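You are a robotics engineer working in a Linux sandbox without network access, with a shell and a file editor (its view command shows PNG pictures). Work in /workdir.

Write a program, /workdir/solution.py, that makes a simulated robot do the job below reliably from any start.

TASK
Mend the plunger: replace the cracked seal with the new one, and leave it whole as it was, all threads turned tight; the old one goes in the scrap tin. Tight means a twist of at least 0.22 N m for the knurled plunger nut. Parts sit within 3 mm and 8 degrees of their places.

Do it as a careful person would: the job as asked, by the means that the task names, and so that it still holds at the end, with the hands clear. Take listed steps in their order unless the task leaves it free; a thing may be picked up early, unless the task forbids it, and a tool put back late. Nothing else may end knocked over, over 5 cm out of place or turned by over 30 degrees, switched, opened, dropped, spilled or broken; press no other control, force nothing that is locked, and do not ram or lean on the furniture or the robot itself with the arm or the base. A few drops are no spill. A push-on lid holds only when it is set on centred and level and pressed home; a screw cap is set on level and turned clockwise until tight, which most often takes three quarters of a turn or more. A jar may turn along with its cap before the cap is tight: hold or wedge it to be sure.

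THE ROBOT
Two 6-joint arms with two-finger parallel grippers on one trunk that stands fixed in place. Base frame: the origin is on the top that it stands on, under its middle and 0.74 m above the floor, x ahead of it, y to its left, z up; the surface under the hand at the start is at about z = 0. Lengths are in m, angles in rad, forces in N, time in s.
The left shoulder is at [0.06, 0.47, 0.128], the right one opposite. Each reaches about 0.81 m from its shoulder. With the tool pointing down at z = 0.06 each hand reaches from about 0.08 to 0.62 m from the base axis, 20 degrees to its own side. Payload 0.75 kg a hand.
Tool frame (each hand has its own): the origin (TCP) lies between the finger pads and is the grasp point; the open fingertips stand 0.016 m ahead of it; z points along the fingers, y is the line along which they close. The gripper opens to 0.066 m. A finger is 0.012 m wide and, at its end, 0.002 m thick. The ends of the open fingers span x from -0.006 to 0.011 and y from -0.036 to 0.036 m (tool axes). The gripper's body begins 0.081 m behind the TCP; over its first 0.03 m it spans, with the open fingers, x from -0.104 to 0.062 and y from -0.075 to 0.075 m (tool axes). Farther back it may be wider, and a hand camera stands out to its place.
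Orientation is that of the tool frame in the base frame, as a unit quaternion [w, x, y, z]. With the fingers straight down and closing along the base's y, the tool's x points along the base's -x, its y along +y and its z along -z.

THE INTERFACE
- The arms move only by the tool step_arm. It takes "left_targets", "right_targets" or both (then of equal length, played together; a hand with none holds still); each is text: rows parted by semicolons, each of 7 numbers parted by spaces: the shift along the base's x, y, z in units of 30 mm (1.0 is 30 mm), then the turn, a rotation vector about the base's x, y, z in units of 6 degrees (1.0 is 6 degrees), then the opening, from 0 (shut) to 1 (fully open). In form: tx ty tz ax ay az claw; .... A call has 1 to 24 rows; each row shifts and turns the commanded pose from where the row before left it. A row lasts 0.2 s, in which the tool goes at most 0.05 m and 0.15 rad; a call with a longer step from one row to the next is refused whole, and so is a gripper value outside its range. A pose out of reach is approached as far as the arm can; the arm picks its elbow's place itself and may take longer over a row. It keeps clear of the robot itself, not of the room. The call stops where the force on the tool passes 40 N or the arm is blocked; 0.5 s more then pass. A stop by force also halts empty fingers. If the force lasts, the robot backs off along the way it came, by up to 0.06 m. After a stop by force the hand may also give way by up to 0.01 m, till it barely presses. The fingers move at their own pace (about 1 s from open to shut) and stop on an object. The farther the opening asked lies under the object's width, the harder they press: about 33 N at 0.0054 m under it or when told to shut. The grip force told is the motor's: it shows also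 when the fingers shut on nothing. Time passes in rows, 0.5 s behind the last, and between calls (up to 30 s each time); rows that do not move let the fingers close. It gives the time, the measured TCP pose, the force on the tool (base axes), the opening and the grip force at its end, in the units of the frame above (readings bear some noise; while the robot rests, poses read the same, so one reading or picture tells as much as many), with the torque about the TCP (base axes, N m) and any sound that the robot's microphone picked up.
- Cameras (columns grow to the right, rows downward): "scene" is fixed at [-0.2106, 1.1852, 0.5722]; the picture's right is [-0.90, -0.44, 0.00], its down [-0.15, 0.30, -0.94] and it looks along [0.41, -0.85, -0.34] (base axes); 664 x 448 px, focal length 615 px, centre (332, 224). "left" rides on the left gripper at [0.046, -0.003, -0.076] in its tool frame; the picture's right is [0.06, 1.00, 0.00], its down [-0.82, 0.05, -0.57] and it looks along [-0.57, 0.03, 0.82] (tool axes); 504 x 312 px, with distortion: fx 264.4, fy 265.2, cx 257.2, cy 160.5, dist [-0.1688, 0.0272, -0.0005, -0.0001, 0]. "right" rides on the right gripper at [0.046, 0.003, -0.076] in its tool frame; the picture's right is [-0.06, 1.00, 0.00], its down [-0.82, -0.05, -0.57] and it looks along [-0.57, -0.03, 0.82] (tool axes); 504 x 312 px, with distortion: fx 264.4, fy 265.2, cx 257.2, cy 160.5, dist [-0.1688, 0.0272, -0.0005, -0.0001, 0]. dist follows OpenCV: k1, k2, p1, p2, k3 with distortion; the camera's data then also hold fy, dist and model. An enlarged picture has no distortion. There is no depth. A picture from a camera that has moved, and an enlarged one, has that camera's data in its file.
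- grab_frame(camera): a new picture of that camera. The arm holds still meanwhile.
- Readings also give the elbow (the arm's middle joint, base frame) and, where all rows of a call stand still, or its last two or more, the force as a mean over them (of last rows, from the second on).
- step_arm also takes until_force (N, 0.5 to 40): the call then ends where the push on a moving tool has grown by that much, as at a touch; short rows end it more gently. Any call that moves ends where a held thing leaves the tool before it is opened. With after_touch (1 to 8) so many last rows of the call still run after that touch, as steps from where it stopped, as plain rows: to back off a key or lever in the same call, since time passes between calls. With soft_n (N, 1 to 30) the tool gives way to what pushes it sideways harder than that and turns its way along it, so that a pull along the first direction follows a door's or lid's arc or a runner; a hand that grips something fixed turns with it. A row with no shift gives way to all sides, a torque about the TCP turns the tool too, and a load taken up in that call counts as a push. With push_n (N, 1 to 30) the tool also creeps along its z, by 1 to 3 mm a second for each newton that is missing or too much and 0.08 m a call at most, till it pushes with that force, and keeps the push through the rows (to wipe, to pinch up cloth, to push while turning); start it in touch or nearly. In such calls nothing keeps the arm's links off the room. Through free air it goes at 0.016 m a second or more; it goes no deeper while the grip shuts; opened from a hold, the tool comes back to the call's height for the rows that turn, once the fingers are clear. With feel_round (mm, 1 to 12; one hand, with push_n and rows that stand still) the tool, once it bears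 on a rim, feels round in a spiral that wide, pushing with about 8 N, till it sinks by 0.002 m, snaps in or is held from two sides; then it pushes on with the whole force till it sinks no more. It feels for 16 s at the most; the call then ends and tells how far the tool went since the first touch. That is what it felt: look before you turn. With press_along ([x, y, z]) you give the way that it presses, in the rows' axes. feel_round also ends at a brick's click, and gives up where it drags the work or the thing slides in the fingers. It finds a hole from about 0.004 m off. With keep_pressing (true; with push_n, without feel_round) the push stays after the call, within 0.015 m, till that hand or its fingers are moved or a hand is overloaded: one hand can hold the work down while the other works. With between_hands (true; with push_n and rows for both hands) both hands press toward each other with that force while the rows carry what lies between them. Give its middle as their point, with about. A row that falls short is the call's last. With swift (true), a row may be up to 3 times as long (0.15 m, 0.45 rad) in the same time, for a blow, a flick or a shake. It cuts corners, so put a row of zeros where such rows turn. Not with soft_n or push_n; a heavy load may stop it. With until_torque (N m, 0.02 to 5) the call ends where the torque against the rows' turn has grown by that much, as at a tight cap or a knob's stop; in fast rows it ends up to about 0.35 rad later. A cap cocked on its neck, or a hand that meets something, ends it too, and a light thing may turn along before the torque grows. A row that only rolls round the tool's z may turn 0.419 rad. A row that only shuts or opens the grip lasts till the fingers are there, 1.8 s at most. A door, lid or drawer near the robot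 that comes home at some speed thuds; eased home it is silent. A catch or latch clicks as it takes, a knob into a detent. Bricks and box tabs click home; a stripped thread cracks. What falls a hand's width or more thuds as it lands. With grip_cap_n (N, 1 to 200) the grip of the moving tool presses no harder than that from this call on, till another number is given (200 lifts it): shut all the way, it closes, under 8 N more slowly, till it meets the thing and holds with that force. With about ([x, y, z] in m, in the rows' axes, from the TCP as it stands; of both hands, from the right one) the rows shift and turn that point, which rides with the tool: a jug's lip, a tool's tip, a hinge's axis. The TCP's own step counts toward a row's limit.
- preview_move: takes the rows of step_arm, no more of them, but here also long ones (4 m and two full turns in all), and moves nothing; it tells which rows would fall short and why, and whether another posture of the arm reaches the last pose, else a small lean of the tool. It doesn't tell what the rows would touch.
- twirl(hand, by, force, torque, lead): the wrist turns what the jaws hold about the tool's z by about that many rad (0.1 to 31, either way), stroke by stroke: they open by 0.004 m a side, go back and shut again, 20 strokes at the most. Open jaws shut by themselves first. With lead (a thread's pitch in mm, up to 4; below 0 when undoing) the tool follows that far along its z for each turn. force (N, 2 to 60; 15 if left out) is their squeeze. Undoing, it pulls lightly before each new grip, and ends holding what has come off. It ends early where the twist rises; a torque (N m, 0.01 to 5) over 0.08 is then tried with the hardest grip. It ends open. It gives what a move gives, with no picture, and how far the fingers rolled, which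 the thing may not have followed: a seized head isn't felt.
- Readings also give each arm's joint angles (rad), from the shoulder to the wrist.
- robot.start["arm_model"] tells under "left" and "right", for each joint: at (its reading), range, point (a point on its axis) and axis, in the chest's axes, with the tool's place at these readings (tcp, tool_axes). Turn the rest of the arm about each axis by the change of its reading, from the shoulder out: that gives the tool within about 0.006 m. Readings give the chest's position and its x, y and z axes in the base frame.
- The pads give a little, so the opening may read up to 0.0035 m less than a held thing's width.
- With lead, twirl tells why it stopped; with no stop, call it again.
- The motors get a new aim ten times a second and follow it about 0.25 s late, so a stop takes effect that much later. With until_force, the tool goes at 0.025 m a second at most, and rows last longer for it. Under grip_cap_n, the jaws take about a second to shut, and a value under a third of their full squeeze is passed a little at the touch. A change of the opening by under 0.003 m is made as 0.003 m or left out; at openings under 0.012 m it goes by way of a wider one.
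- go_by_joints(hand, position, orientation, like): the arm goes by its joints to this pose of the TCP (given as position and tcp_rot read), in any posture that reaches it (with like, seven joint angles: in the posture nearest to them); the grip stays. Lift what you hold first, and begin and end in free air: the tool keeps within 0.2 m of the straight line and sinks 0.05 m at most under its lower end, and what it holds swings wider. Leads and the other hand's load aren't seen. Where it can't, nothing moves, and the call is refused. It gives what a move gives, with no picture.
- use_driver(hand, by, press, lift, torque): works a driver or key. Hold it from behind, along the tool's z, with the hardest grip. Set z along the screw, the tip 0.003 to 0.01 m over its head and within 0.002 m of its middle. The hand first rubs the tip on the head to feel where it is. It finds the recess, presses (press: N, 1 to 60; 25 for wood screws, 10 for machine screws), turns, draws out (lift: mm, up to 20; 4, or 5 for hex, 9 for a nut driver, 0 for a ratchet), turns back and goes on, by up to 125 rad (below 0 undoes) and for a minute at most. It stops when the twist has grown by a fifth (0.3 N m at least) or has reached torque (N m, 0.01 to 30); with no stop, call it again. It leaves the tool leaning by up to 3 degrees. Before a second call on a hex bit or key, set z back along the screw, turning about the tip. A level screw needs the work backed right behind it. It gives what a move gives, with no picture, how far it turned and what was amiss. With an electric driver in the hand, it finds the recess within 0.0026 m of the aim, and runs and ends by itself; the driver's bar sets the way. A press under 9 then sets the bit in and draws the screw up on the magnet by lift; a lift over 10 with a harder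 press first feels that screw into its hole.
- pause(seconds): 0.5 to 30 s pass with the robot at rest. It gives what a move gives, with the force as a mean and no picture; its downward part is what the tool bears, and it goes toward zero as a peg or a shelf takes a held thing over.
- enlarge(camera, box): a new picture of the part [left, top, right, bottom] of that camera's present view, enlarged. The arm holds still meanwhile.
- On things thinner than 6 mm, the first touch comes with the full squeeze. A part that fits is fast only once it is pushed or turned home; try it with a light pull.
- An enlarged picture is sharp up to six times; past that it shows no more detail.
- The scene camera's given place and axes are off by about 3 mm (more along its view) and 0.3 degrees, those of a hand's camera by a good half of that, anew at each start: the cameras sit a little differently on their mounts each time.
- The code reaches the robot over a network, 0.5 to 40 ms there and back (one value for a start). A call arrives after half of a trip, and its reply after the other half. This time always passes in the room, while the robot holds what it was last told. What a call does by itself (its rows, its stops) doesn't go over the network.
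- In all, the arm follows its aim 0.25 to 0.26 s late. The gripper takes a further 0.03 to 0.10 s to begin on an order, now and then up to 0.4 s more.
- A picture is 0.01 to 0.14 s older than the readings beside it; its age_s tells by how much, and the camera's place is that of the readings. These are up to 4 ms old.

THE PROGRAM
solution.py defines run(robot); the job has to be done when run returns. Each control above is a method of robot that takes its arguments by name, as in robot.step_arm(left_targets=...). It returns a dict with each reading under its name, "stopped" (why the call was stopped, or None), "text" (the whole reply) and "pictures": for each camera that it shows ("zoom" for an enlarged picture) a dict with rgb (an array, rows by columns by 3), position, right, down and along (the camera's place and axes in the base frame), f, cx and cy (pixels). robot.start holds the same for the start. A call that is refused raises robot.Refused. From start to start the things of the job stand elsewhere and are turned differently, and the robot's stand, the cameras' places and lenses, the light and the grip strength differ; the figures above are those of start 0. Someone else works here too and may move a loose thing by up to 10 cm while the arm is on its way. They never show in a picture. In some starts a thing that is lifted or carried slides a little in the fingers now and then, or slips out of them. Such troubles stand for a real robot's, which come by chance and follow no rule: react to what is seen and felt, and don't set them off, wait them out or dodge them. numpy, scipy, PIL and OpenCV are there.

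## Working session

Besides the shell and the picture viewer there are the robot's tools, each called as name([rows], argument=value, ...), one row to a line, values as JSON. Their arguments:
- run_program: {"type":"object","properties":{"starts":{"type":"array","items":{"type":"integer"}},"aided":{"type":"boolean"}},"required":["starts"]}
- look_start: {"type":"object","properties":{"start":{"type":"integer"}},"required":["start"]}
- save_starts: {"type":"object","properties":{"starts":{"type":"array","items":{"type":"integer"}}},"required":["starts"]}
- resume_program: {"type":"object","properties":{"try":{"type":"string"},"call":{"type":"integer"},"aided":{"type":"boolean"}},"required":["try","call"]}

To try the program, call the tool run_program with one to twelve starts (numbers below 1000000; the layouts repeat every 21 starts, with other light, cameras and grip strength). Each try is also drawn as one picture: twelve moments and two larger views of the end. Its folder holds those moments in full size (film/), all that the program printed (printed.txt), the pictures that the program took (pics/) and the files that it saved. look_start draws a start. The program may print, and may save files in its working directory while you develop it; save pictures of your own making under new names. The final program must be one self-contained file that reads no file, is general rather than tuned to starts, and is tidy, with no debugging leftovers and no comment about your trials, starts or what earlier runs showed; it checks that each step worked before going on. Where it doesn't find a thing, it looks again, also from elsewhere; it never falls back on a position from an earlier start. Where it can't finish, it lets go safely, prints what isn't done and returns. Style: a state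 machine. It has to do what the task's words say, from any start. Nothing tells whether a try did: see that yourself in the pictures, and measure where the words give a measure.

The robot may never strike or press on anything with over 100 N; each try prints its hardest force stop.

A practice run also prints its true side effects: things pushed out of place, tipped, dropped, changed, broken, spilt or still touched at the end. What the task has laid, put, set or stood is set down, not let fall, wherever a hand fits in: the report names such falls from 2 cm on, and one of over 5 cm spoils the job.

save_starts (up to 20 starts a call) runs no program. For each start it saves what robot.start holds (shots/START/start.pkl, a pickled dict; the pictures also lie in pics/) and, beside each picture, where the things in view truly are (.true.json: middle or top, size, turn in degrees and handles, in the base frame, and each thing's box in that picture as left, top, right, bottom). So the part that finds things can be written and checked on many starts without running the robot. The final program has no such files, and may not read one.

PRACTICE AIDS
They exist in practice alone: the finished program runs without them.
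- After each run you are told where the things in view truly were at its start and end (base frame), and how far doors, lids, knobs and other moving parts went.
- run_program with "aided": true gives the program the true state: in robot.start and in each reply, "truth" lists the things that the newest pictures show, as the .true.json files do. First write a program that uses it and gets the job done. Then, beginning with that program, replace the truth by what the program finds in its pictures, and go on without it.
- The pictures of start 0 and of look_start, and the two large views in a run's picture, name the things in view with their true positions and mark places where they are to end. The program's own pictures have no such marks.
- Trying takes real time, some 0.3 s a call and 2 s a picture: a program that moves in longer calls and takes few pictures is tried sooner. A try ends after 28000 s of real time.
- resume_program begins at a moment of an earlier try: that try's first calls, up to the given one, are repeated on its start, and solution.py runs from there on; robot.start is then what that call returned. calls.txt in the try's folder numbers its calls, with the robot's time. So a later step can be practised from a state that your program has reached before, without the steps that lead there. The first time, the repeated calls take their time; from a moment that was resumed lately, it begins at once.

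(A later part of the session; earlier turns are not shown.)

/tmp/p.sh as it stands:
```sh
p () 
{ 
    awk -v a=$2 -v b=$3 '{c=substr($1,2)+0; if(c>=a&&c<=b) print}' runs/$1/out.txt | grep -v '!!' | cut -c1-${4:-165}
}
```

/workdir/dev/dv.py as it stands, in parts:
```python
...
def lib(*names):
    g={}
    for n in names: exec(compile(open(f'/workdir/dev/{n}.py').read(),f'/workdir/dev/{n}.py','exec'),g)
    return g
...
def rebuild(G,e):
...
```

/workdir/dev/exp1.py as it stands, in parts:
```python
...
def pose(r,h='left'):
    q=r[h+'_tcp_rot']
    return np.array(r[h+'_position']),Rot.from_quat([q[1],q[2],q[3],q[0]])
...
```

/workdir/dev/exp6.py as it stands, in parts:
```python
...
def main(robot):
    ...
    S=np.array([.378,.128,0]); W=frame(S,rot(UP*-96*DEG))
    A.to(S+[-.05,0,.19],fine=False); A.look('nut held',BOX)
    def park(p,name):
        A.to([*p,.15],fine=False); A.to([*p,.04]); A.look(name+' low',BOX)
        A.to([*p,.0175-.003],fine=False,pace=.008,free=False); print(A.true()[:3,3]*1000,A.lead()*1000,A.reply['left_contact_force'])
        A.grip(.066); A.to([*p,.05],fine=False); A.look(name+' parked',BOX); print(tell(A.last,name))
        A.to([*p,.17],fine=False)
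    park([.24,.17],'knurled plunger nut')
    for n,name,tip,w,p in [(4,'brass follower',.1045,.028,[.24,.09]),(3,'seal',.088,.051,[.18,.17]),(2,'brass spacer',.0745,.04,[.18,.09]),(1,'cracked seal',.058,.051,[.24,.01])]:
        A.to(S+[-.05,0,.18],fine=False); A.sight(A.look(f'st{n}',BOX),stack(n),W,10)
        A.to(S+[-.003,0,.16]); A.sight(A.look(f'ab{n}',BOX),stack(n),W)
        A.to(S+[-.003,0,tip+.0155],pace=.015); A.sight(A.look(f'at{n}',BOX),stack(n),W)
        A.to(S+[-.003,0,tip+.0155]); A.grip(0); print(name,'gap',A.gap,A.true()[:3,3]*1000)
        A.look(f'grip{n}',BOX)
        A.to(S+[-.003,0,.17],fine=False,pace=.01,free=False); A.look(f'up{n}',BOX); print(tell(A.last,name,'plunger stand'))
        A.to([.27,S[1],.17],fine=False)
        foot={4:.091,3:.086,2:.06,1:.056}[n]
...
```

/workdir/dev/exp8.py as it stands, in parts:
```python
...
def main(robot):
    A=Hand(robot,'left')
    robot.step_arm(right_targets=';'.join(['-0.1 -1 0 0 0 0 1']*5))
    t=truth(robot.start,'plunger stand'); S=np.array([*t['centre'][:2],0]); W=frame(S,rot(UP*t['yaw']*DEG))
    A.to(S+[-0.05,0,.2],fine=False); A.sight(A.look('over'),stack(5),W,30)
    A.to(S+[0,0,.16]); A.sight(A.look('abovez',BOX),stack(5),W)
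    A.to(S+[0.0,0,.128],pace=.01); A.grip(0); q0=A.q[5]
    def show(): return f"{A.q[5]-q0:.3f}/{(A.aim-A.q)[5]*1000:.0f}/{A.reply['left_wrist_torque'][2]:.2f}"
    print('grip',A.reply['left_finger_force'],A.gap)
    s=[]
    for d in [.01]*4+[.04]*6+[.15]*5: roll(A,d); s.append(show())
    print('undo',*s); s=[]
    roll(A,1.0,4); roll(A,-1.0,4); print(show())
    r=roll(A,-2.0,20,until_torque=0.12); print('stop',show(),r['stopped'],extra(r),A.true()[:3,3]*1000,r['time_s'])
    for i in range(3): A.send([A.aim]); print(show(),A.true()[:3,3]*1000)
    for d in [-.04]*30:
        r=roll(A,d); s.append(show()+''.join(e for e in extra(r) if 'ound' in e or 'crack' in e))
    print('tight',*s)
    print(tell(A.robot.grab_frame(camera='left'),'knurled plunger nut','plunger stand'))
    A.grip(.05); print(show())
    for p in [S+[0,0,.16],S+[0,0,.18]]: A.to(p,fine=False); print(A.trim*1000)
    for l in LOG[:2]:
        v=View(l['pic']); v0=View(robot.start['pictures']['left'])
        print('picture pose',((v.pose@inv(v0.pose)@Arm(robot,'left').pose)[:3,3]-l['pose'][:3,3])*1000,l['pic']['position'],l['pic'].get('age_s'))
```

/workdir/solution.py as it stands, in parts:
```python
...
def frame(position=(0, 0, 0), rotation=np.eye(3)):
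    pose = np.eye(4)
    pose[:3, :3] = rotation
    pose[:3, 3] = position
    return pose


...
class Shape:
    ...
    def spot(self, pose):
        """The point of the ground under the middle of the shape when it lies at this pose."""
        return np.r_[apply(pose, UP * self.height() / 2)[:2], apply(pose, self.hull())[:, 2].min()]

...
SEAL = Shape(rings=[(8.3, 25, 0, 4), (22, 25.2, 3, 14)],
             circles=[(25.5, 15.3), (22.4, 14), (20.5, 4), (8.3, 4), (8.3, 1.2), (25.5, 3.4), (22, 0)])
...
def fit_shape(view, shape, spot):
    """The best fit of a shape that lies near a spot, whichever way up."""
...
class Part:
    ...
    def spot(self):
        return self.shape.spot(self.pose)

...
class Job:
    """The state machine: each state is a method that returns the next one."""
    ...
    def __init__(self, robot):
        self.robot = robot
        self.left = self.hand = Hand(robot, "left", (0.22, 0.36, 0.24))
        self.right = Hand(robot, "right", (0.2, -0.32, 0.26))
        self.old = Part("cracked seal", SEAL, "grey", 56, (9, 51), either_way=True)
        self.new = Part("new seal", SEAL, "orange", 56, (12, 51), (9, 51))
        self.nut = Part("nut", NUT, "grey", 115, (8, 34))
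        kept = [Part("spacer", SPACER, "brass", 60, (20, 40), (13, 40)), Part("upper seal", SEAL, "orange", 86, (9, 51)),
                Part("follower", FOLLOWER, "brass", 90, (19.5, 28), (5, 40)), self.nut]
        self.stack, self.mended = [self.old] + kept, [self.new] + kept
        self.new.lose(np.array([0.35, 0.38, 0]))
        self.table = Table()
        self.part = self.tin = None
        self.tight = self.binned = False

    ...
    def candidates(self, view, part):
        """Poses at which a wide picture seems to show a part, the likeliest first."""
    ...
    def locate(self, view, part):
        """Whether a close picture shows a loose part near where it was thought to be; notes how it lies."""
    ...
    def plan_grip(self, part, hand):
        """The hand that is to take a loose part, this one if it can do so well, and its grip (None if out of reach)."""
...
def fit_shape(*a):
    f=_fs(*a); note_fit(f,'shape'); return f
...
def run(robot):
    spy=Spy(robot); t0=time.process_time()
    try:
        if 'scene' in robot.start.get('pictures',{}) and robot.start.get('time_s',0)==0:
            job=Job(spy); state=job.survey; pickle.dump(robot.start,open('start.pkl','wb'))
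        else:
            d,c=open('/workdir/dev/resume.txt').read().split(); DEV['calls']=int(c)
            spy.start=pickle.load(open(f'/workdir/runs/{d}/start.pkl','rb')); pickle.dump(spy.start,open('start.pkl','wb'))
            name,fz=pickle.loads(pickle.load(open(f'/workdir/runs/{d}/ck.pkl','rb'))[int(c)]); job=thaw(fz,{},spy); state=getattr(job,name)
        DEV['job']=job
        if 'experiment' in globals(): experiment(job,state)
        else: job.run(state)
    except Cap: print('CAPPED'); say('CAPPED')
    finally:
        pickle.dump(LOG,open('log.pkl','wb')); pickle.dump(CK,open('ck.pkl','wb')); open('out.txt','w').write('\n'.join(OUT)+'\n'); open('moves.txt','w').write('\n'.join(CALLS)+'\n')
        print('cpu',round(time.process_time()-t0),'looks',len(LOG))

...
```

```bash
cd /workdir; python3 -m pyflakes solution.py 2>/dev/null | head; cat > /tmp/t1.py <<'E'
import sys,time,glob; sys.path.insert(0,'/workdir/dev')
from dv import *
G=lib('geo','vis','find','arm','hand','job'); globals().update(G)
class R: pass
for d in sys.argv[1:]:
    r=R(); r.start=pickle.load(open(f'/workdir/runs/{d}/start.pkl','rb')); J=Job(r)
    L=pickle.load(open(f'/workdir/runs/{d}/log.pkl','rb'))
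    for e in L:
        if 'pic' not in e: continue
        who=[f['who'] for f in e['fits']]
        if 'confirm' in who:
            v=rebuild(G,e); f=e['fits'][who.index('confirm')]; T=v.eye@f['pose']
            tt=min((t for t in e['truth'] if 'size' in t and 'centre' in t and t['size'][0]<0.06),key=lambda t:np.linalg.norm(np.array(t['centre'][:2])-T[:2,3]),default=None)
            if tt is None: continue
            p={'knurled plunger nut':J.nut,'seal':J.new,'cracked seal':J.old,'brass spacer':J.mended[1],'brass follower':J.mended[3]}[tt['name']]
            p.pose=frame(T[:3,3]*[1,1,0]+[0.01,-0.015,0]); t0=time.time(); ok=J.locate(v,p); t1=time.time()
            fit=fit_shape(v,p.shape,p.spot()); P=v.eye@fit.pose
            print(e['tag'],p.name,ok,p.spot()*1000,'old',T[:3,3]*1000,round(f['support'],2),f"tilt {np.degrees(np.arccos(p.pose[2,2])):.1f} | any {fit.support:.2f}/{fit.count} {np.degrees(np.arccos(P[2,2])):.1f} z{p.shape.spot(P)[2]*1000:.1f} {t1-t0:.2f}s {time.time()-t1:.2f}s",tt['tilt'])
    e=[e for e in L if e['tag'].startswith('survey')][-1]; v=rebuild(G,e); J.left.stand=e['stand']; t0=time.time()
    print([SEAL.spot(T)*1000 for T in J.candidates(v,J.new)],time.time()-t0,[t['centre'] for t in e['truth'] if t['name']=='seal'])
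    J.new.pose=frame([.25,.1,0]); J.new.lost=False; t0=time.time(); print(J.plan_grip(J.new,J.left)[1],time.time()-t0)
E
python3 /tmp/t1.py 013_start0 013_start4 2>&1 | cut -c1-190
```

```text
put_aside 87 nut True [225.25 160.13  -1.77] old [225.76 160.2   -3.  ] 0.8 tilt 1.8 | any 0.84/163 2.7 z-1.7 0.02s 0.11s 0
put_aside 102 follower True [253.81  96.48   1.27] old [253.83  96.5    1.05] 0.91 tilt 0.2 | any 0.91/180 0.2 z1.3 0.01s 0.17s 0
put_aside 121 new seal True [180.83 102.42   1.75] old [180.82 102.42   1.78] 0.94 tilt 0.0 | any 0.94/261 0.1 z1.8 0.01s 0.18s 0
put_aside 135 spacer True [164.38 187.15   2.1 ] old [164.43 187.13   2.17] 0.86 tilt 0.1 | any 0.87/175 1.4 z1.2 0.01s 0.11s 0
put_aside 150 cracked seal True [181.58 -11.7    1.84] old [181.54 -11.69   1.99] 0.84 tilt 0.3 | any 0.84/264 0.4 z1.9 0.02s 0.18s 0
fetch 153 new seal True [325.18 451.13   9.43] old [325.13 451.14   9.66] 0.89 tilt 0.3 | any 0.91/266 0.4 z9.4 0.02s 0.19s 0
fetch 177 spacer True [164.16 187.3    0.49] old [164.36 187.33  -0.2 ] 0.89 tilt 0.2 | any 0.87/178 1.6 z-0.6 0.01s 0.11s 0
fetch 217 new seal True [181.05 102.52   1.29] old [181.05 102.51   1.35] 0.93 tilt 0.1 | any 0.93/267 0.1 z1.3 0.01s 0.18s 0
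fetch 243 follower True [254.29  96.59   1.39] old [254.32  96.62   1.32] 0.88 tilt 0.6 | any 0.90/185 0.7 z1.1 0.01s 0.17s 0
fetch 274 nut True [224.78 160.31  -1.15] old [223.9  160.18   0.76] 0.82 tilt 1.6 | any 0.83/163 2.6 z-1.2 0.01s 0.11s 0
fetch 403 cracked seal True [185.57  -7.91   0.56] old [185.54  -7.95   0.79] 0.8 tilt 0.5 | any 0.80/258 1.3 z0.2 0.01s 0.18s 0
put_in_tin 413 cracked seal True [ 383.44 -100.58    5.49] old [ 383.42 -100.58    5.67] 0.79 tilt 1.0 | any 0.78/267 1.0 z5.5 0.25s 0.18s 0
[array([327.23, 453.71,   6.1 ]), array([327.23, 453.71,   6.1 ])] 2.936183214187622 [[0.325, 0.449, 0.017], [0.397, 0.114, 0.094]]
[[-1.    0.05  0.    0.25]
 [ 0.05  1.    0.    0.1 ]
 [ 0.    0.   -1.    0.02]
 [ 0.    0.    0.    1.  ]] 0.1387932300567627
put_aside 89 follower True [240.19  78.37   0.03] old [240.21  78.39  -0.21] 0.91 tilt 0.2 | any 0.92/177 0.3 z0.1 0.01s 0.18s 0
put_aside 102 new seal True [176.92 187.5    0.11] old [176.93 187.53   0.26] 0.92 tilt 0.4 | any 0.92/266 0.5 z0.1 0.01s 0.18s 0
put_aside 116 spacer True [172.98 109.53   0.57] old [172.98 109.57   0.7 ] 0.86 tilt 0.4 | any 0.88/176 0.9 z0.2 0.01s 0.10s 0
put_aside 132 cracked seal True [168.93  -7.91  -1.47] old [168.94  -7.87  -1.27] 0.83 tilt 0.7 | any 0.83/267 0.9 z-1.6 0.01s 0.17s 0
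fetch 135 new seal True [394.69 370.65  11.19] old [394.71 370.66  11.52] 0.91 tilt 0.5 | any 0.92/268 0.6 z11.2 0.01s 0.17s 0
fetch 170 spacer True [172.9  109.24  -0.94] old [172.8  109.27  -0.78] 0.85 tilt 0.9 | any 0.85/176 1.1 z-1.0 0.01s 0.11s 0
fetch 207 new seal True [176.83 186.95  -0.51] old [176.84 186.98  -0.43] 0.89 tilt 0.2 | any 0.89/266 0.3 z-0.5 0.01s 0.19s 0
fetch 218 new seal True [156.92 115.78  -0.31] old [160.16 135.04   7.6 ] 0.13 tilt 0.4 | any 0.99/150 0.4 z-0.3 0.01s 0.15s 0
fetch 222 new seal True [155.5  114.64  -0.84] old [155.52 114.65  -0.75] 0.92 tilt 0.2 | any 0.92/267 0.3 z-0.9 0.01s 0.15s 0
fetch 258 follower True [240.32  78.3   -0.07] old [240.33  78.3   -0.34] 0.92 tilt 0.1 | any 0.92/177 0.1 z0.0 0.01s 0.15s 0
fetch 285 nut True [278.2   77.56  -1.19] old [235.06 108.31 137.99] 0.33 tilt 0.5 | any 0.92/164 0.9 z-1.4 0.01s 0.09s 180
fetch 291 nut True [277.08  76.49   0.03] old [277.59  76.63  -1.28] 0.89 tilt 0.3 | any 0.88/162 2.2 z-1.5 0.01s 0.09s 180
[array([405.1 , 372.09,   1.08]), array([405.1 , 372.09,   1.08])] 2.603344202041626 [[0.394, 0.371, 0.017], [0.397, 0.109, 0.094]]
[[-1.    0.05  0.    0.25]
 [ 0.05  1.    0.    0.1 ]
 [ 0.    0.   -1.    0.02]
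 [ 0.    0.    0.    1.  ]] 0.11982583999633789
```

run_program(starts=[34,22,23,25,28,31,39,41], aided=true)

```text
start 34: the program ran to its end; ended at 481 s after 213 calls; force stops 1, the hardest at 40 N; side effects: plunger nut is still touched; picture: runs/014_start34/film.png
truly, at the start (base frame, m): plunger stand middle [0.38, 0.04, 0.065], turned -76.0 degrees; seal middle [0.31, 0.233, 0.017], turned 32.0 degrees; brass spacer middle [0.38, 0.04, 0.073], turned -76.0 degrees; seal middle [0.38, 0.04, 0.094], turned -76.0 degrees; brass follower middle [0.38, 0.04, 0.102], turned -76.0 degrees; knurled plunger nut middle [0.38, 0.04, 0.123], turned -76.0 degrees; cracked seal middle [0.38, 0.04, 0.064], turned -76.0 degrees; scrap tin top [0.399, -0.151, 0.004], turned -95.0 degrees; scrap tin middle [0.399, -0.151, 0.018], turned -95.0 degrees; plunger parts board middle [0.333, 0.34, 0.008], turned -90.0 degrees; plunger leaflet middle [0.612, 0.082, 0.133], turned -90.0 degrees; brown shorts middle [0.311, -0.532, 0.032], its own corners (two of the hem, then the upper outer ends) [[0.268, -0.493, 0.001], [0.288, -0.6, 0.001], [0.316, -0.611, 0.023], [0.225, -0.5, 0.001]], the middle of its top edge [0.325, -0.612, 0.051], 21% lying open
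truly, at the end (base frame, m): plunger stand middle [0.38, 0.04, 0.065], turned -76.0 degrees; seal middle [0.31, 0.233, 0.017], turned 32.0 degrees; brass spacer middle [0.38, 0.04, 0.073], turned -76.0 degrees; seal middle [0.38, 0.04, 0.094], turned -76.0 degrees; brass follower middle [0.38, 0.04, 0.103], turned -76.0 degrees; knurled plunger nut middle [0.218, 0.061, 0.276], turned 72.0 degrees; cracked seal middle [0.38, 0.04, 0.064], turned -76.0 degrees; scrap tin top [0.399, -0.151, 0.004], turned -95.0 degrees; brown shorts middle [0.311, -0.532, 0.032], its own corners (two of the hem, then the upper outer ends) [[0.268, -0.493, 0.001], [0.288, -0.6, 0.001], [0.316, -0.611, 0.023], [0.225, -0.5, 0.001]], the middle of its top edge [0.325, -0.612, 0.051], 21% lying open; scrap tin middle [0.399, -0.151, 0.018], turned -95.0 degrees; plunger parts board middle [0.333, 0.34, 0.008], turned -90.0 degrees; plunger leaflet middle [0.612, 0.082, 0.133], turned -90.0 degrees
plan {'invert': {np.str_('nut')}, 'drop': {'spacer'}}
Setback in put_aside: stopped in row 5 (left hand): the arm was blocked (forearm on something outside); the commanded pose is now the measured one
Setback in put_aside: the arm did not get where it was sent
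Setback in recover: the arm did not get where it was sent
Setback in recover: the arm did not get where it was sent
Setback in recover: stopped in row 11 (left hand): the force on the tool passed its limit at 40 N (the readings are from after the stop); the commanded pose is now the measured one
Setback in put_aside: stopped in row 4 (left hand): the arm was blocked (forearm on something outside); the commanded pose is now the measured one
Setback in put_aside: stopped in row 5 (left hand): the arm was blocked (forearm on something outside); the commanded pose is now the measured one
Setback in put_aside: stopped in row 4 (left hand): the arm was blocked (forearm on something outside); the commanded pose is now the measured one
Setback in put_aside: stopped in row 4 (left hand): the arm was blocked (forearm on something outside); the commanded pose is now the measured one
Setback in put_aside: stopped in row 5 (left hand): the arm was blocked (forearm on something outside); the commanded pose is now the measured one
Setback in put_aside: the arm did not get where it was sent
Setback in recover: the arm did not get where it was sent
Setback in recover: the arm did not get where it was sent
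Setback in recover: the arm did not get where it was sent
Setback in recover: the arm did not get where it was sent
Not done: fit the new seal, fit the nut, tighten the nut, put the cracked seal in the tin
Setback in give_up: the arm did not get where it was sent
cpu 53 looks 26

start 22: the program ran to its end; ended at 345 s after 160 calls; force stops 0; side effects: plunger nut is still touched; picture: runs/014_start22/film.png
truly, at the start (base frame, m): plunger stand middle [0.377, 0.161, 0.065], turned -87.0 degrees; seal middle [0.33, 0.357, 0.017], turned 91.0 degrees; brass spacer middle [0.377, 0.161, 0.073], turned -87.0 degrees; seal middle [0.377, 0.161, 0.094], turned -87.0 degrees; brass follower middle [0.377, 0.161, 0.102], turned -87.0 degrees; knurled plunger nut middle [0.377, 0.161, 0.123], turned -87.0 degrees; cracked seal middle [0.377, 0.161, 0.064], turned -87.0 degrees; scrap tin top [0.353, -0.087, 0.004], turned -92.0 degrees; brown shorts middle [0.311, -0.482, 0.032], its own corners (two of the hem, then the upper outer ends) [[0.268, -0.443, 0.001], [0.288, -0.55, 0.001], [0.316, -0.561, 0.023], [0.225, -0.45, 0.001]], the middle of its top edge [0.324, -0.562, 0.051], 21% lying open; plunger parts board middle [0.33, 0.4, 0.008], turned -93.0 degrees; plunger leaflet middle [0.613, 0.12, 0.133], turned -90.0 degrees; scrap tin middle [0.353, -0.087, 0.018], turned -92.0 degrees
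truly, at the end (base frame, m): plunger stand middle [0.377, 0.161, 0.065], turned -87.0 degrees; seal middle [0.33, 0.357, 0.017], turned 91.0 degrees; brass spacer middle [0.377, 0.161, 0.073], turned -87.0 degrees; knurled plunger nut middle [0.296, 0.291, 0.29], turned -85.0 degrees; cracked seal middle [0.377, 0.161, 0.064], turned -87.0 degrees; scrap tin top [0.353, -0.087, 0.004], turned -92.0 degrees; brown shorts middle [0.311, -0.482, 0.032], its own corners (two of the hem, then the upper outer ends) [[0.268, -0.443, 0.001], [0.288, -0.55, 0.001], [0.316, -0.561, 0.023], [0.225, -0.45, 0.001]], the middle of its top edge [0.324, -0.562, 0.051], 21% lying open; plunger parts board middle [0.33, 0.4, 0.008], turned -93.0 degrees; scrap tin middle [0.353, -0.087, 0.018], turned -92.0 degrees; plunger leaflet middle [0.613, 0.12, 0.133], turned -90.0 degrees
plan {'invert': {np.str_('nut')}, 'drop': {'follower'}}
Setback in put_aside: the arm did not get where it was sent
Setback in recover: the arm did not get where it was sent
Setback in recover: the arm did not get where it was sent
Setback in put_aside: the arm did not get where it was sent
Setback in recover: the arm did not get where it was sent
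Setback in recover: the arm did not get where it was sent
Setback in put_aside: the arm did not get where it was sent
Setback in recover: the arm did not get where it was sent
Setback in recover: the arm did not get where it was sent
Setback in put_aside: the arm did not get where it was sent
Setback in recover: the arm did not get where it was sent
Setback in recover: the arm did not get where it was sent
Setback in put_aside: the arm did not get where it was sent
Setback in recover: the arm did not get where it was sent
Setback in recover: the arm did not get where it was sent
Not done: fit the new seal, fit the nut, tighten the nut, put the cracked seal in the tin
Setback in give_up: the arm did not get where it was sent
cpu 32 looks 18

start 23: the program ran to its end; ended at 366 s after 194 calls; force stops 0; side effects: plunger cup high is still touched; picture: runs/014_start23/film.png
truly, at the start (base frame, m): plunger stand middle [0.388, 0.065, 0.065], turned -118.0 degrees; seal middle [0.438, 0.37, 0.017], turned 121.0 degrees; brass spacer middle [0.388, 0.065, 0.073], turned -118.0 degrees; seal middle [0.388, 0.065, 0.094], turned -118.0 degrees; brass follower middle [0.388, 0.065, 0.102], turned -118.0 degrees; knurled plunger nut middle [0.388, 0.065, 0.123], turned -118.0 degrees; cracked seal middle [0.388, 0.065, 0.064], turned -118.0 degrees; scrap tin top [0.362, -0.118, 0.004], turned -85.0 degrees; scrap tin middle [0.362, -0.118, 0.018], turned -85.0 degrees; plunger parts board middle [0.333, 0.34, 0.008], turned -90.0 degrees; plunger leaflet middle [0.619, 0.074, 0.133], turned -89.0 degrees
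truly, at the end (base frame, m): plunger stand middle [0.388, 0.065, 0.065], turned -118.0 degrees; seal middle [0.438, 0.37, 0.017], turned 121.0 degrees; brass spacer middle [0.388, 0.065, 0.073], turned -118.0 degrees; seal middle [-0.013, 0.101, 0.407], turned 127.0 degrees; brass follower middle [0.232, 0.115, 0.013], turned -132.0 degrees; knurled plunger nut middle [0.266, 0.055, 0.008], turned 179.0 degrees; cracked seal middle [0.388, 0.065, 0.064], turned -118.0 degrees; scrap tin top [0.362, -0.118, 0.004], turned -85.0 degrees; brown shorts middle [0.311, -0.532, 0.032], its own corners (two of the hem, then the upper outer ends) [[0.268, -0.493, 0.001], [0.288, -0.6, 0.001], [0.316, -0.611, 0.023], [0.225, -0.5, 0.001]], the middle of its top edge [0.324, -0.612, 0.051], 21% lying open; scrap tin middle [0.362, -0.118, 0.018], turned -85.0 degrees
plan {'invert': {np.str_('upper seal')}, 'drop': {'nut'}}
Setback in choose: dropped by the harness
Setback in put_aside: stopped in row 4 (left hand): the arm was blocked (forearm on something outside); the commanded pose is now the measured one
Setback in put_aside: stopped in row 4 (left hand): the arm was blocked (forearm on something outside); the commanded pose is now the measured one
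Setback in put_aside: stopped in row 4 (left hand): the arm was blocked (forearm on something outside); the commanded pose is now the measured one
Setback in put_aside: the arm did not get where it was sent
Setback in recover: the arm did not get where it was sent
Setback in recover: the arm did not get where it was sent
Setback in recover: stopped in row 15 (left hand): the arm was blocked; the commanded pose is now the measured one
Setback in recover: the arm did not get where it was sent
Setback in recover: the arm did not get where it was sent
Setback in recover: the arm did not get where it was sent
Setback in recover: the arm did not get where it was sent
Setback in recover: the arm did not get where it was sent
Setback in recover: the arm did not get where it was sent
Setback in recover: the arm did not get where it was sent
Not done: fit the new seal, fit the upper seal, fit the follower, fit the nut, tighten the nut, put the cracked seal in the tin
Setback in give_up: the arm did not get where it was sent
cpu 29 looks 23

start 25: the program ran to its end; ended at 570 s after 423 calls; force stops 0; side effects: none; picture: runs/014_start25/film.png
truly, at the start (base frame, m): plunger stand middle [0.397, 0.11, 0.065], turned -98.0 degrees; seal middle [0.393, 0.371, 0.017], turned 90.0 degrees; brass spacer middle [0.397, 0.11, 0.073], turned -98.0 degrees; seal middle [0.397, 0.11, 0.094], turned -98.0 degrees; brass follower middle [0.397, 0.11, 0.102], turned -98.0 degrees; knurled plunger nut middle [0.397, 0.11, 0.123], turned -98.0 degrees; cracked seal middle [0.397, 0.11, 0.064], turned -98.0 degrees; scrap tin top [0.341, -0.084, 0.004], turned -70.0 degrees; scrap tin middle [0.341, -0.084, 0.018], turned -70.0 degrees; plunger parts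 board middle [0.325, 0.382, 0.008], turned -93.0 degrees; plunger leaflet middle [0.61, 0.114, 0.133], turned -91.0 degrees
truly, at the end (base frame, m): plunger stand middle [0.397, 0.11, 0.065], turned -98.0 degrees; seal middle [0.396, 0.109, 0.064], turned 104.0 degrees; brass spacer middle [0.396, 0.11, 0.073], turned -113.0 degrees; seal middle [0.396, 0.11, 0.094], turned -114.0 degrees; brass follower middle [0.396, 0.11, 0.102], turned -39.0 degrees; knurled plunger nut middle [0.397, 0.11, 0.123], turned -175.0 degrees; cracked seal middle [0.347, -0.085, 0.012], turned -126.0 degrees; scrap tin top [0.342, -0.085, 0.004], turned -70.0 degrees; plunger parts board middle [0.325, 0.382, 0.008], turned -93.0 degrees; brown shorts middle [0.311, -0.482, 0.032], its own corners (two of the hem, then the upper outer ends) [[0.268, -0.443, 0.001], [0.288, -0.55, 0.001], [0.316, -0.561, 0.023], [0.225, -0.45, 0.001]], the middle of its top edge [0.325, -0.562, 0.051], 21% lying open; scrap tin middle [0.342, -0.085, 0.018], turned -70.0 degrees
plan {'invert': {np.str_('none')}, 'drop': {'nut', 'follower'}}
Setback in choose: dropped by the harness
Setback in choose: dropped by the harness
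Done: the new seal is in, the nut is tight and the cracked seal lies in the tin.
cpu 40 looks 80

start 28: the program ran to its end; ended at 1001 s after 614 calls; force stops 0; side effects: none; picture: runs/014_start28/film.png
truly, at the start (base frame, m): plunger stand middle [0.408, 0.081, 0.065], turned -74.0 degrees; seal middle [0.435, 0.417, 0.017], turned -175.0 degrees; brass spacer middle [0.408, 0.081, 0.073], turned -74.0 degrees; seal middle [0.408, 0.081, 0.094], turned -74.0 degrees; brass follower middle [0.408, 0.081, 0.102], turned -74.0 degrees; knurled plunger nut middle [0.408, 0.081, 0.123], turned -74.0 degrees; cracked seal middle [0.408, 0.081, 0.064], turned -74.0 degrees; scrap tin top [0.35, -0.104, 0.004], turned -76.0 degrees; scrap tin middle [0.35, -0.104, 0.018], turned -76.0 degrees; plunger parts board middle [0.329, 0.389, 0.008], turned -91.0 degrees; plunger leaflet middle [0.611, 0.118, 0.133], turned -91.0 degrees; brown shorts middle [0.311, -0.482, 0.032], its own corners (two of the hem, then the upper outer ends) [[0.268, -0.443, 0.001], [0.288, -0.55, 0.001], [0.316, -0.561, 0.023], [0.225, -0.45, 0.001]], the middle of its top edge [0.324, -0.562, 0.051], 21% lying open
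truly, at the end (base frame, m): plunger stand middle [0.408, 0.081, 0.065], turned -74.0 degrees; seal middle [0.407, 0.081, 0.064], turned -156.0 degrees; brass spacer middle [0.408, 0.081, 0.073], turned -81.0 degrees; seal middle [0.407, 0.081, 0.094], turned 21.0 degrees; brass follower middle [0.408, 0.081, 0.102], turned 7.0 degrees; knurled plunger nut middle [0.408, 0.081, 0.123], turned 147.0 degrees; cracked seal middle [0.206, -0.003, 0.008], turned -99.0 degrees; scrap tin top [0.35, -0.104, 0.004], turned -76.0 degrees; plunger leaflet middle [0.611, 0.118, 0.133], turned -91.0 degrees; scrap tin middle [0.35, -0.104, 0.018], turned -76.0 degrees; brown shorts middle [0.311, -0.482, 0.032], its own corners (two of the hem, then the upper outer ends) [[0.268, -0.443, 0.001], [0.288, -0.55, 0.001], [0.316, -0.561, 0.023], [0.225, -0.45, 0.001]], the middle of its top edge [0.324, -0.562, 0.051], 21% lying open; plunger parts board middle [0.332, 0.39, 0.008], turned -91.0 degrees
truly, parts that move: jar sealer switch turns from 0 (shut) to 50 (open) degrees: -0 at the start, -0 to -0 on the way, -0 at the end
plan {'invert': {np.str_('upper seal')}, 'drop': {'follower'}}
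Setback in choose: dropped by the harness
Setback in put_aside: stopped in row 7 (left hand): the arm was blocked (forearm on something outside); the commanded pose is now the measured one
Setback in put_aside: stopped in row 7 (left hand): the arm was blocked (forearm on something outside); the commanded pose is now the measured one
Setback in put_aside: stopped in row 7 (left hand): the arm was blocked (forearm on something outside); the commanded pose is now the measured one
Setback in put_aside: stopped in row 8 (left hand): the arm was blocked (forearm on something outside); the commanded pose is now the measured one
Setback in put_aside: stopped in row 7 (left hand): the arm was blocked (forearm on something outside); the commanded pose is now the measured one
Setback in put_aside: stopped in row 7 (left hand): the arm was blocked (forearm on something outside); the commanded pose is now the measured one
Setback in put_aside: stopped in row 7 (left hand): the arm was blocked (forearm on something outside); the commanded pose is now the measured one
Setback in put_aside: stopped in row 7 (left hand): the arm was blocked (forearm on something outside); the commanded pose is now the measured one
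Setback in put_aside: stopped in row 7 (left hand): the arm was blocked (forearm on something outside); the commanded pose is now the measured one
Setback in put_aside: stopped in row 7 (left hand): the arm was blocked (forearm on something outside); the commanded pose is now the measured one
Setback in put_aside: stopped in row 12 (left hand): the held thing left the tool; the commanded pose is now the measured one
Setback in put_aside: stopped in row 1 (left hand): the held thing left the tool; the commanded pose is now the measured one
CAPPED
cpu 88 looks 115

start 31: the program ran to its end; ended at 1002 s after 594 calls; force stops 2, the hardest at 40 N; side effects: none; picture: runs/014_start31/film.png
truly, at the start (base frame, m): plunger stand middle [0.394, 0.141, 0.065], turned -86.0 degrees; seal middle [0.322, 0.287, 0.017], turned -2.0 degrees; brass spacer middle [0.394, 0.141, 0.073], turned -86.0 degrees; seal middle [0.394, 0.141, 0.094], turned -86.0 degrees; brass follower middle [0.394, 0.141, 0.102], turned -86.0 degrees; knurled plunger nut middle [0.394, 0.141, 0.123], turned -86.0 degrees; cracked seal middle [0.394, 0.141, 0.064], turned -86.0 degrees; scrap tin top [0.399, -0.036, 0.004], turned -101.0 degrees; scrap tin middle [0.399, -0.036, 0.018], turned -101.0 degrees; plunger parts board middle [0.333, 0.39, 0.008], turned -90.0 degrees; plunger leaflet middle [0.591, 0.029, 0.133], turned -90.0 degrees
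truly, at the end (base frame, m): plunger stand middle [0.394, 0.141, 0.065], turned -86.0 degrees; seal middle [0.322, 0.287, 0.017], turned -2.0 degrees; brass spacer middle [0.395, 0.141, 0.073], turned -92.0 degrees; seal middle [0.395, 0.141, 0.094], turned -97.0 degrees; brass follower middle [0.395, 0.141, 0.103], turned -97.0 degrees; knurled plunger nut middle [0.302, 0.119, 0.016], turned 115.0 degrees; cracked seal middle [0.395, 0.141, 0.064], turned -92.0 degrees; scrap tin top [0.399, -0.036, 0.004], turned -101.0 degrees; brown shorts middle [0.309, -0.484, 0.031], its own corners (two of the hem, then the upper outer ends) [[0.268, -0.443, 0.001], [0.288, -0.55, 0.001], [0.317, -0.562, 0.021], [0.225, -0.45, 0.001]], the middle of its top edge [0.306, -0.574, 0.044], 21% lying open; plunger parts board middle [0.333, 0.39, 0.008], turned -90.0 degrees
plan {'invert': {np.str_('upper seal')}, 'drop': {'nut'}}
Setback in choose: dropped by the harness
Setback in fetch: the fingers missed the nut
Setback in fetch: stopped in row 3 (left hand): the force on the tool passed its limit at 40 N (the readings are from after the stop); the commanded pose is now the measured one
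Setback in fetch: stopped in row 3 (left hand): the force on the tool passed its limit at 40 N (the readings are from after the stop); the commanded pose is now the measured one
Setback in fetch: the fingers missed the nut
Setback in fetch: the fingers missed the nut
Setback in fetch: the fingers missed the nut
Setback in fetch: the fingers missed the nut
Setback in fetch: the fingers missed the nut
Setback in fetch: the fingers missed the nut
Setback in fetch: the fingers missed the nut
Setback in fetch: the fingers missed the nut
Setback in fetch: the fingers missed the nut
CAPPED
cpu 101 looks 196

start 39: the program ran to its end; ended at 697 s after 274 calls; force stops 1, the hardest at 40 N; side effects: plunger cup high is still touched; picture: runs/014_start39/film.png
truly, at the start (base frame, m): plunger stand middle [0.394, 0.06, 0.065], turned -102.0 degrees; seal middle [0.384, 0.421, 0.017], turned 71.0 degrees; brass spacer middle [0.394, 0.06, 0.073], turned -102.0 degrees; seal middle [0.394, 0.06, 0.094], turned -102.0 degrees; brass follower middle [0.394, 0.06, 0.102], turned -102.0 degrees; knurled plunger nut middle [0.394, 0.06, 0.123], turned -102.0 degrees; cracked seal middle [0.394, 0.06, 0.064], turned -102.0 degrees; scrap tin top [0.329, -0.133, 0.004], turned -69.0 degrees; scrap tin middle [0.329, -0.133, 0.018], turned -69.0 degrees; plunger parts board middle [0.328, 0.341, 0.008], turned -91.0 degrees; plunger leaflet middle [0.621, 0.075, 0.133], turned -90.0 degrees
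truly, at the end (base frame, m): plunger stand middle [0.394, 0.06, 0.065], turned -102.0 degrees; seal middle [0.384, 0.421, 0.017], turned 71.0 degrees; brass spacer middle [0.394, 0.06, 0.073], turned -102.0 degrees; seal middle [0.151, 0.088, 0.109], turned 166.0 degrees; brass follower middle [0.186, 0.044, 0.013], turned -124.0 degrees; knurled plunger nut middle [0.222, 0.114, 0.008], turned 155.0 degrees; cracked seal middle [0.394, 0.06, 0.064], turned -102.0 degrees; scrap tin middle [0.329, -0.133, 0.018], turned -69.0 degrees; plunger parts board middle [0.328, 0.34, 0.008], turned -91.0 degrees; brown shorts middle [0.311, -0.532, 0.032], its own corners (two of the hem, then the upper outer ends) [[0.268, -0.493, 0.001], [0.288, -0.6, 0.001], [0.316, -0.611, 0.023], [0.225, -0.5, 0.001]], the middle of its top edge [0.324, -0.612, 0.051], 21% lying open
opped in row 6 (left hand): the arm was blocked (forearm on something outside); the commanded pose is now the measured one
Setback in put_aside: stopped in row 6 (left hand): the arm was blocked (hand on something outside); the commanded pose is now the measured one
Setback in put_aside: stopped in row 7 (left hand): the arm was blocked (forearm on something outside); the commanded pose is now the measured one
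Setback in put_aside: stopped in row 6 (left hand): the arm was blocked (forearm on something outside); the commanded pose is now the measured one
Setback in put_aside: stopped in row 7 (left hand): the arm was blocked (forearm on something outside); the commanded pose is now the measured one
Setback in put_aside: stopped in row 7 (left hand): the arm was blocked (forearm on something outside); the commanded pose is now the measured one
Setback in put_aside: stopped in row 7 (left hand): the arm was blocked (forearm on something outside); the commanded pose is now the measured one
Setback in put_aside: stopped in row 7 (left hand): the arm was blocked (forearm on something outside); the commanded pose is now the measured one
Setback in put_aside: stopped in row 7 (left hand): the arm was blocked (forearm on something outside); the commanded pose is now the measured one
Setback in put_aside: stopped in row 7 (left hand): the arm was blocked (forearm on something outside); the commanded pose is now the measured one
Setback in put_aside: stopped in row 7 (left hand): the arm was blocked (forearm on something outside); the commanded pose is now the measured one
Setback in put_aside: stopped in row 7 (left hand): the arm was blocked (forearm on something outside); the commanded pose is now the measured one
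Setback in put_aside: stopped in row 7 (left hand): the arm was blocked (forearm on something outside); the commanded pose is now the measured one
Setback in put_aside: stopped in row 7 (left hand): the arm was blocked (forearm on something outside); the commanded pose is now the measured one
Setback in put_aside: stopped in row 7 (left hand): the arm was blocked (hand on something outside); the commanded pose is now the measured one
Not done: fit the new seal, fit the upper seal, fit the follower, fit the nut, tighten the nut, put the cracked seal in the tin
Setback in give_up: stopped in row 16 (left hand): the force on the tool passed its limit at 40 N (the readings are from after the stop); the commanded pose is now the measured one
cpu 72 looks 35

start 41: the program ran to its end; ended at 1000 s after 641 calls; force stops 0; side effects: plunger cup old was dropped, not set down; picture: runs/014_start41/film.png
truly, at the start (base frame, m): plunger stand middle [0.409, 0.186, 0.065], turned -106.0 degrees; seal middle [0.443, 0.551, 0.017], turned -164.0 degrees; brass spacer middle [0.409, 0.186, 0.073], turned -106.0 degrees; seal middle [0.409, 0.186, 0.094], turned -106.0 degrees; brass follower middle [0.409, 0.186, 0.102], turned -106.0 degrees; knurled plunger nut middle [0.409, 0.186, 0.123], turned -106.0 degrees; cracked seal middle [0.409, 0.186, 0.064], turned -106.0 degrees; brown shorts middle [0.311, -0.382, 0.032], its own corners (two of the hem, then the upper outer ends) [[0.268, -0.343, 0.001], [0.288, -0.45, 0.001], [0.316, -0.461, 0.023], [0.225, -0.35, 0.001]], the middle of its top edge [0.324, -0.462, 0.051], 21% lying open; plunger parts board middle [0.333, 0.517, 0.008], turned -90.0 degrees; plunger leaflet middle [0.613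, 0.22, 0.133], turned -90.0 degrees
truly, at the end (base frame, m): plunger stand middle [0.409, 0.186, 0.065], turned -105.0 degrees; seal middle [0.41, 0.185, 0.064], turned -144.0 degrees; brass spacer middle [0.41, 0.186, 0.073], turned -145.0 degrees; seal middle [0.41, 0.186, 0.094], turned -66.0 degrees; brass follower middle [0.41, 0.186, 0.102], turned -80.0 degrees; knurled plunger nut middle [0.409, 0.186, 0.123], turned 98.0 degrees; cracked seal middle [0.309, 0.039, 0.012], turned 87.0 degrees; plunger parts board middle [0.333, 0.517, 0.008], turned -90.0 degrees; scrap tin middle [0.332, 0.006, 0.018], turned -101.0 degrees; plunger leaflet middle [0.616, 0.218, 0.133], turned -90.0 degrees
truly, parts that move: jar sealer switch turns from 0 (shut) to 50 (open) degrees: -0 at the start, -0 to -0 on the way, -0 at the end
plan {'invert': {np.str_('none')}, 'drop': {'spacer', 'follower'}}
Setback in choose: dropped by the harness
Setback in choose: dropped by the harness
Setback in put_in_tin: the scrap tin does not show from above
Setback in put_in_tin: the scrap tin does not show from above
Setback in put_in_tin: stopped in row 7 (right hand): the held thing left the tool; the commanded pose is now the measured one
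Setback in fetch: the fingers missed the cracked seal
CAPPED
cpu 103 looks 164
```

```bash
cd /workdir; . /tmp/p.sh; grep -n "INVERT" runs/014_start22/out.txt; p 014_start22 76 110 190; awk '{c=substr($1,2)+0; if(c>=76&&c<=110) print}' runs/014_start22/moves.txt | cut -c1-200
```

```text
49:[71 112s] INVERT nut
[76 130s] SETBACK Setback('the arm did not get where it was sent')
[76 130s] RECOVER nut
[80 143s] SETBACK Setback('the arm did not get where it was sent')
[80 143s] RECOVER nut
[83 147s]    roll -0.01 T 0.02 [207.5 201.6 407.6]
[84 148s] SETBACK Setback('the arm did not get where it was sent')
[84 148s] RECOVER nut
[87 151s]    roll 0.0 T 0.09 [204.2 203.3 492. ]
[89 156s] PUT_ASIDE nut
[91 164s]    hold True [-0.8  0.2 13.4] p0.3 s0.98/128 gap 0.0323
[91 164s]    rest [208. 212.   0.] t180/120 tool [208.2 211.3   2.6] yaw -60 lean 180 room 51
[94 176s] SETBACK Setback('the arm did not get where it was sent')
[94 176s] RECOVER nut
[98 189s] SETBACK Setback('the arm did not get where it was sent')
[98 189s] RECOVER nut
[101 193s]    roll -0.02 T -0.09 [215.2 206.7 404.7]
[102 194s] SETBACK Setback('the arm did not get where it was sent')
[102 194s] RECOVER nut
[105 197s]    roll -0.0 T -0.13 [213.8 211.4 494.3]
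[107 202s] PUT_ASIDE nut
[109 210s]    hold True [-0.7  0.2 13.5] p0.2 s0.98/128 gap 0.0321
[109 210s]    rest [208. 212.   0.] t180/120 tool [208.1 211.3   2.5] yaw -60 lean 180 room 51
[76 130s] follow l rows 11 [209.8 206.1 140.4] q[1.01, 0.28, 0.0, 2.97, 3.07, 1.87, -3.02] F[ 0.8  4.6 11.2] gap 32.6 trim[6.5 3.3 0.2 1.3 1.  7.8]
[78 133s] follow l rows 3 [206.3 203.5 233.8] q[1.01, -0.31, 0.0, 2.93, 3.05, 1.37, -2.96] F[  1.5   2.  -13.2] gap 32.6 trim[6.5 3.3 0.2 1.3 1.  7.8]
[79 138s] follow l rows 24 [ 22.5 144.1 355.1] q[1.04, -0.4, 0.0, 2.26, 1.68, 1.4, -1.27] F[-7.1  6.8 -5.8] gap 32.5 trim[6.5 3.3 0.2 1.3 1.  7.8]
[80 143s] follow l rows 24 [209.2 204.  310.4] q[1.04, -0.23, 0.0, 1.55, 0.02, 1.7, -0.01] F[ -4.2   9.9 -10.4] gap 32.6 trim[6.5 3.3 0.2 1.3 1.  7.8]
[82 146s] follow l rows 3 [207.4 201.8 406.7] q[1.04, -0.17, 0.0, 1.15, 0.05, 1.91, -0.01] F[ -5.5   7.3 -15.3] gap 32.6 trim[6.5 3.3 0.2 1.3 1.  7.8]
[83 147s] roll l rows 1 [207.5 201.6 408.2] q[1.04, -0.17, 0.0, 1.14, 0.05, 1.92, -0.01] F[ -5.7   7.8 -16.7] gap 32.6 trim[6.5 3.3 0.2 1.3 1.  7.8]
[84 148s] follow l rows 14 [204.6 203.5 491.5] q[1.03, 0.03, 0.0, 0.55, 0.09, 2.2, 0.02] F[ -4.9   9.6 -22.7] gap 32.5 trim[6.5 3.3 0.2 1.3 1.  7.8]
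[86 150s] follow l rows 6 [204.4 203.4 492.5] q[1.03, 0.03, 0.0, 0.54, 0.09, 2.2, 0.02] F[-2.1  3.2 -6.3] gap 32.5 trim[6.5 3.3 0.2 1.3 1.  7.8]
[87 151s] roll l rows 1 [204.2 203.3 492.6] q[1.03, 0.03, 0.0, 0.54, 0.09, 2.2, 0.0] F[ -4.5   6.2 -14.7] gap 32.5 trim[6.5 3.3 0.2 1.3 1.  7.8]
[88 154s] follow l rows 15 [203.8 200.9 226.3] q[1.08, -0.22, 0.0, 1.81, -0.0, 1.49, 0.0] F[  5.7 -11.3   4.3] gap 32.3 trim[6.5 3.3 0.2 1.3 1.  7.8]
[90 164s] follow l rows 18 [209.4 211.5  97.5] q[1.05, -0.1, 0.0, 2.13, -0.0, 1.1, 0.0] F[-0.3 -0.4  4.7] gap 32.3 trim[0. 0. 0. 0. 0. 0.]
[92 170s] follow l rows 24 [ 14.6 160.6 165.8] q[1.03, 0.16, 0.0, 2.52, 1.62, 1.66, -1.37] F[ 0.3 -2.8  4.6] gap 32.3 trim[-1.5  3.8  2.4  0.   0.4 -2.2]
[93 175s] follow l rows 24 [211.3 206.1 141.1] q[1.0, 0.28, 0.0, 2.97, 3.06, 1.88, -3.03] F[-0.3  4.7 10.3] gap 32.3 trim[-1.5  3.8  2.4  0.   0.4 -2.2]
[94 176s] follow l rows 11 [211.5 205.6 140.2] q[1.0, 0.29, 0.0, 2.96, 3.06, 1.88, -3.03] F[-0.5  2.8 10.4] gap 32.3 trim[-1.5  3.8  2.4  0.   0.4 -2.2]
[96 179s] follow l rows 3 [209.3 201.3 231. ] q[1.01, -0.26, 0.0, 2.92, 3.06, 1.41, -3.0] F[  0.5   3.2 -12.2] gap 32.3 trim[-1.5  3.8  2.4  0.   0.4 -2.2]
[97 184s] follow l rows 24 [ 22.2 146.9 346.1] q[1.03, -0.38, 0.0, 2.24, 1.63, 1.44, -1.23] F[-7.3  6.9 -5.5] gap 32.3 trim[-1.5  3.8  2.4  0.   0.4 -2.2]
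[98 189s] follow l rows 23 [213.1 206.  309.8] q[1.03, -0.23, 0.0, 1.55, 0.02, 1.7, -0.03] F[-4.1  8.6 -9.6] gap 32.3 trim[-1.5  3.8  2.4  0.   0.4 -2.2]
[100 192s] follow l rows 3 [214.8 206.7 404.2] q[1.01, -0.18, 0.0, 1.17, 0.05, 1.9, -0.04] F[ -6.1   8.1 -14.6] gap 32.3 trim[-1.5  3.8  2.4  0.   0.4 -2.2]
[101 193s] roll l rows 1 [215.2 206.7 405.3] q[1.01, -0.18, 0.0, 1.16, 0.04, 1.91, -0.02] F[ -4.8   7.1 -11.7] gap 32.3 trim[-1.5  3.8  2.4  0.   0.4 -2.2]
[102 194s] follow l rows 14 [212.9 211.5 493.8] q[0.99, 0.01, 0.0, 0.57, 0.08, 2.18, -0.01] F[ -5.9   8.5 -23.8] gap 32.3 trim[-1.5  3.8  2.4  0.   0.4 -2.2]
[104 196s] follow l rows 6 [213.3 211.1 494.8] q[0.99, 0.02, 0.0, 0.54, 0.09, 2.2, -0.01] F[-1.8  2.4 -6.4] gap 32.3 trim[-1.5  3.8  2.4  0.   0.4 -2.2]
[105 197s] roll l rows 1 [213.8 211.4 494.9] q[0.99, 0.02, 0.0, 0.54, 0.08, 2.2, -0.0] F[-0.4  2.3 -4.2] gap 32.3 trim[-1.5  3.8  2.4  0.   0.4 -2.2]
[106 200s] follow l rows 13 [214.9 209.6 225.2] q[1.03, -0.22, 0.0, 1.83, -0.0, 1.48, -0.0] F[  7.4 -10.1   3.7] gap 32.1 trim[-1.5  3.8  2.4  0.   0.4 -2.2]
[108 210s] follow l rows 18 [208.8 211.4  96.2] q[1.05, -0.09, 0.0, 2.14, -0.0, 1.1, 0.0] F[-1.   1.3  3.1] gap 32.1 trim[0. 0. 0. 0. 0. 0.]
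[110 215s] follow l rows 24 [ 15.5 161.5 165.7] q[1.02, 0.16, 0.0, 2.52, 1.61, 1.66, -1.37] F[ 0.9 -3.9  3.8] gap 32.3 trim[-1.2  2.8 -0.3  0.   4.1 -1.8]
```

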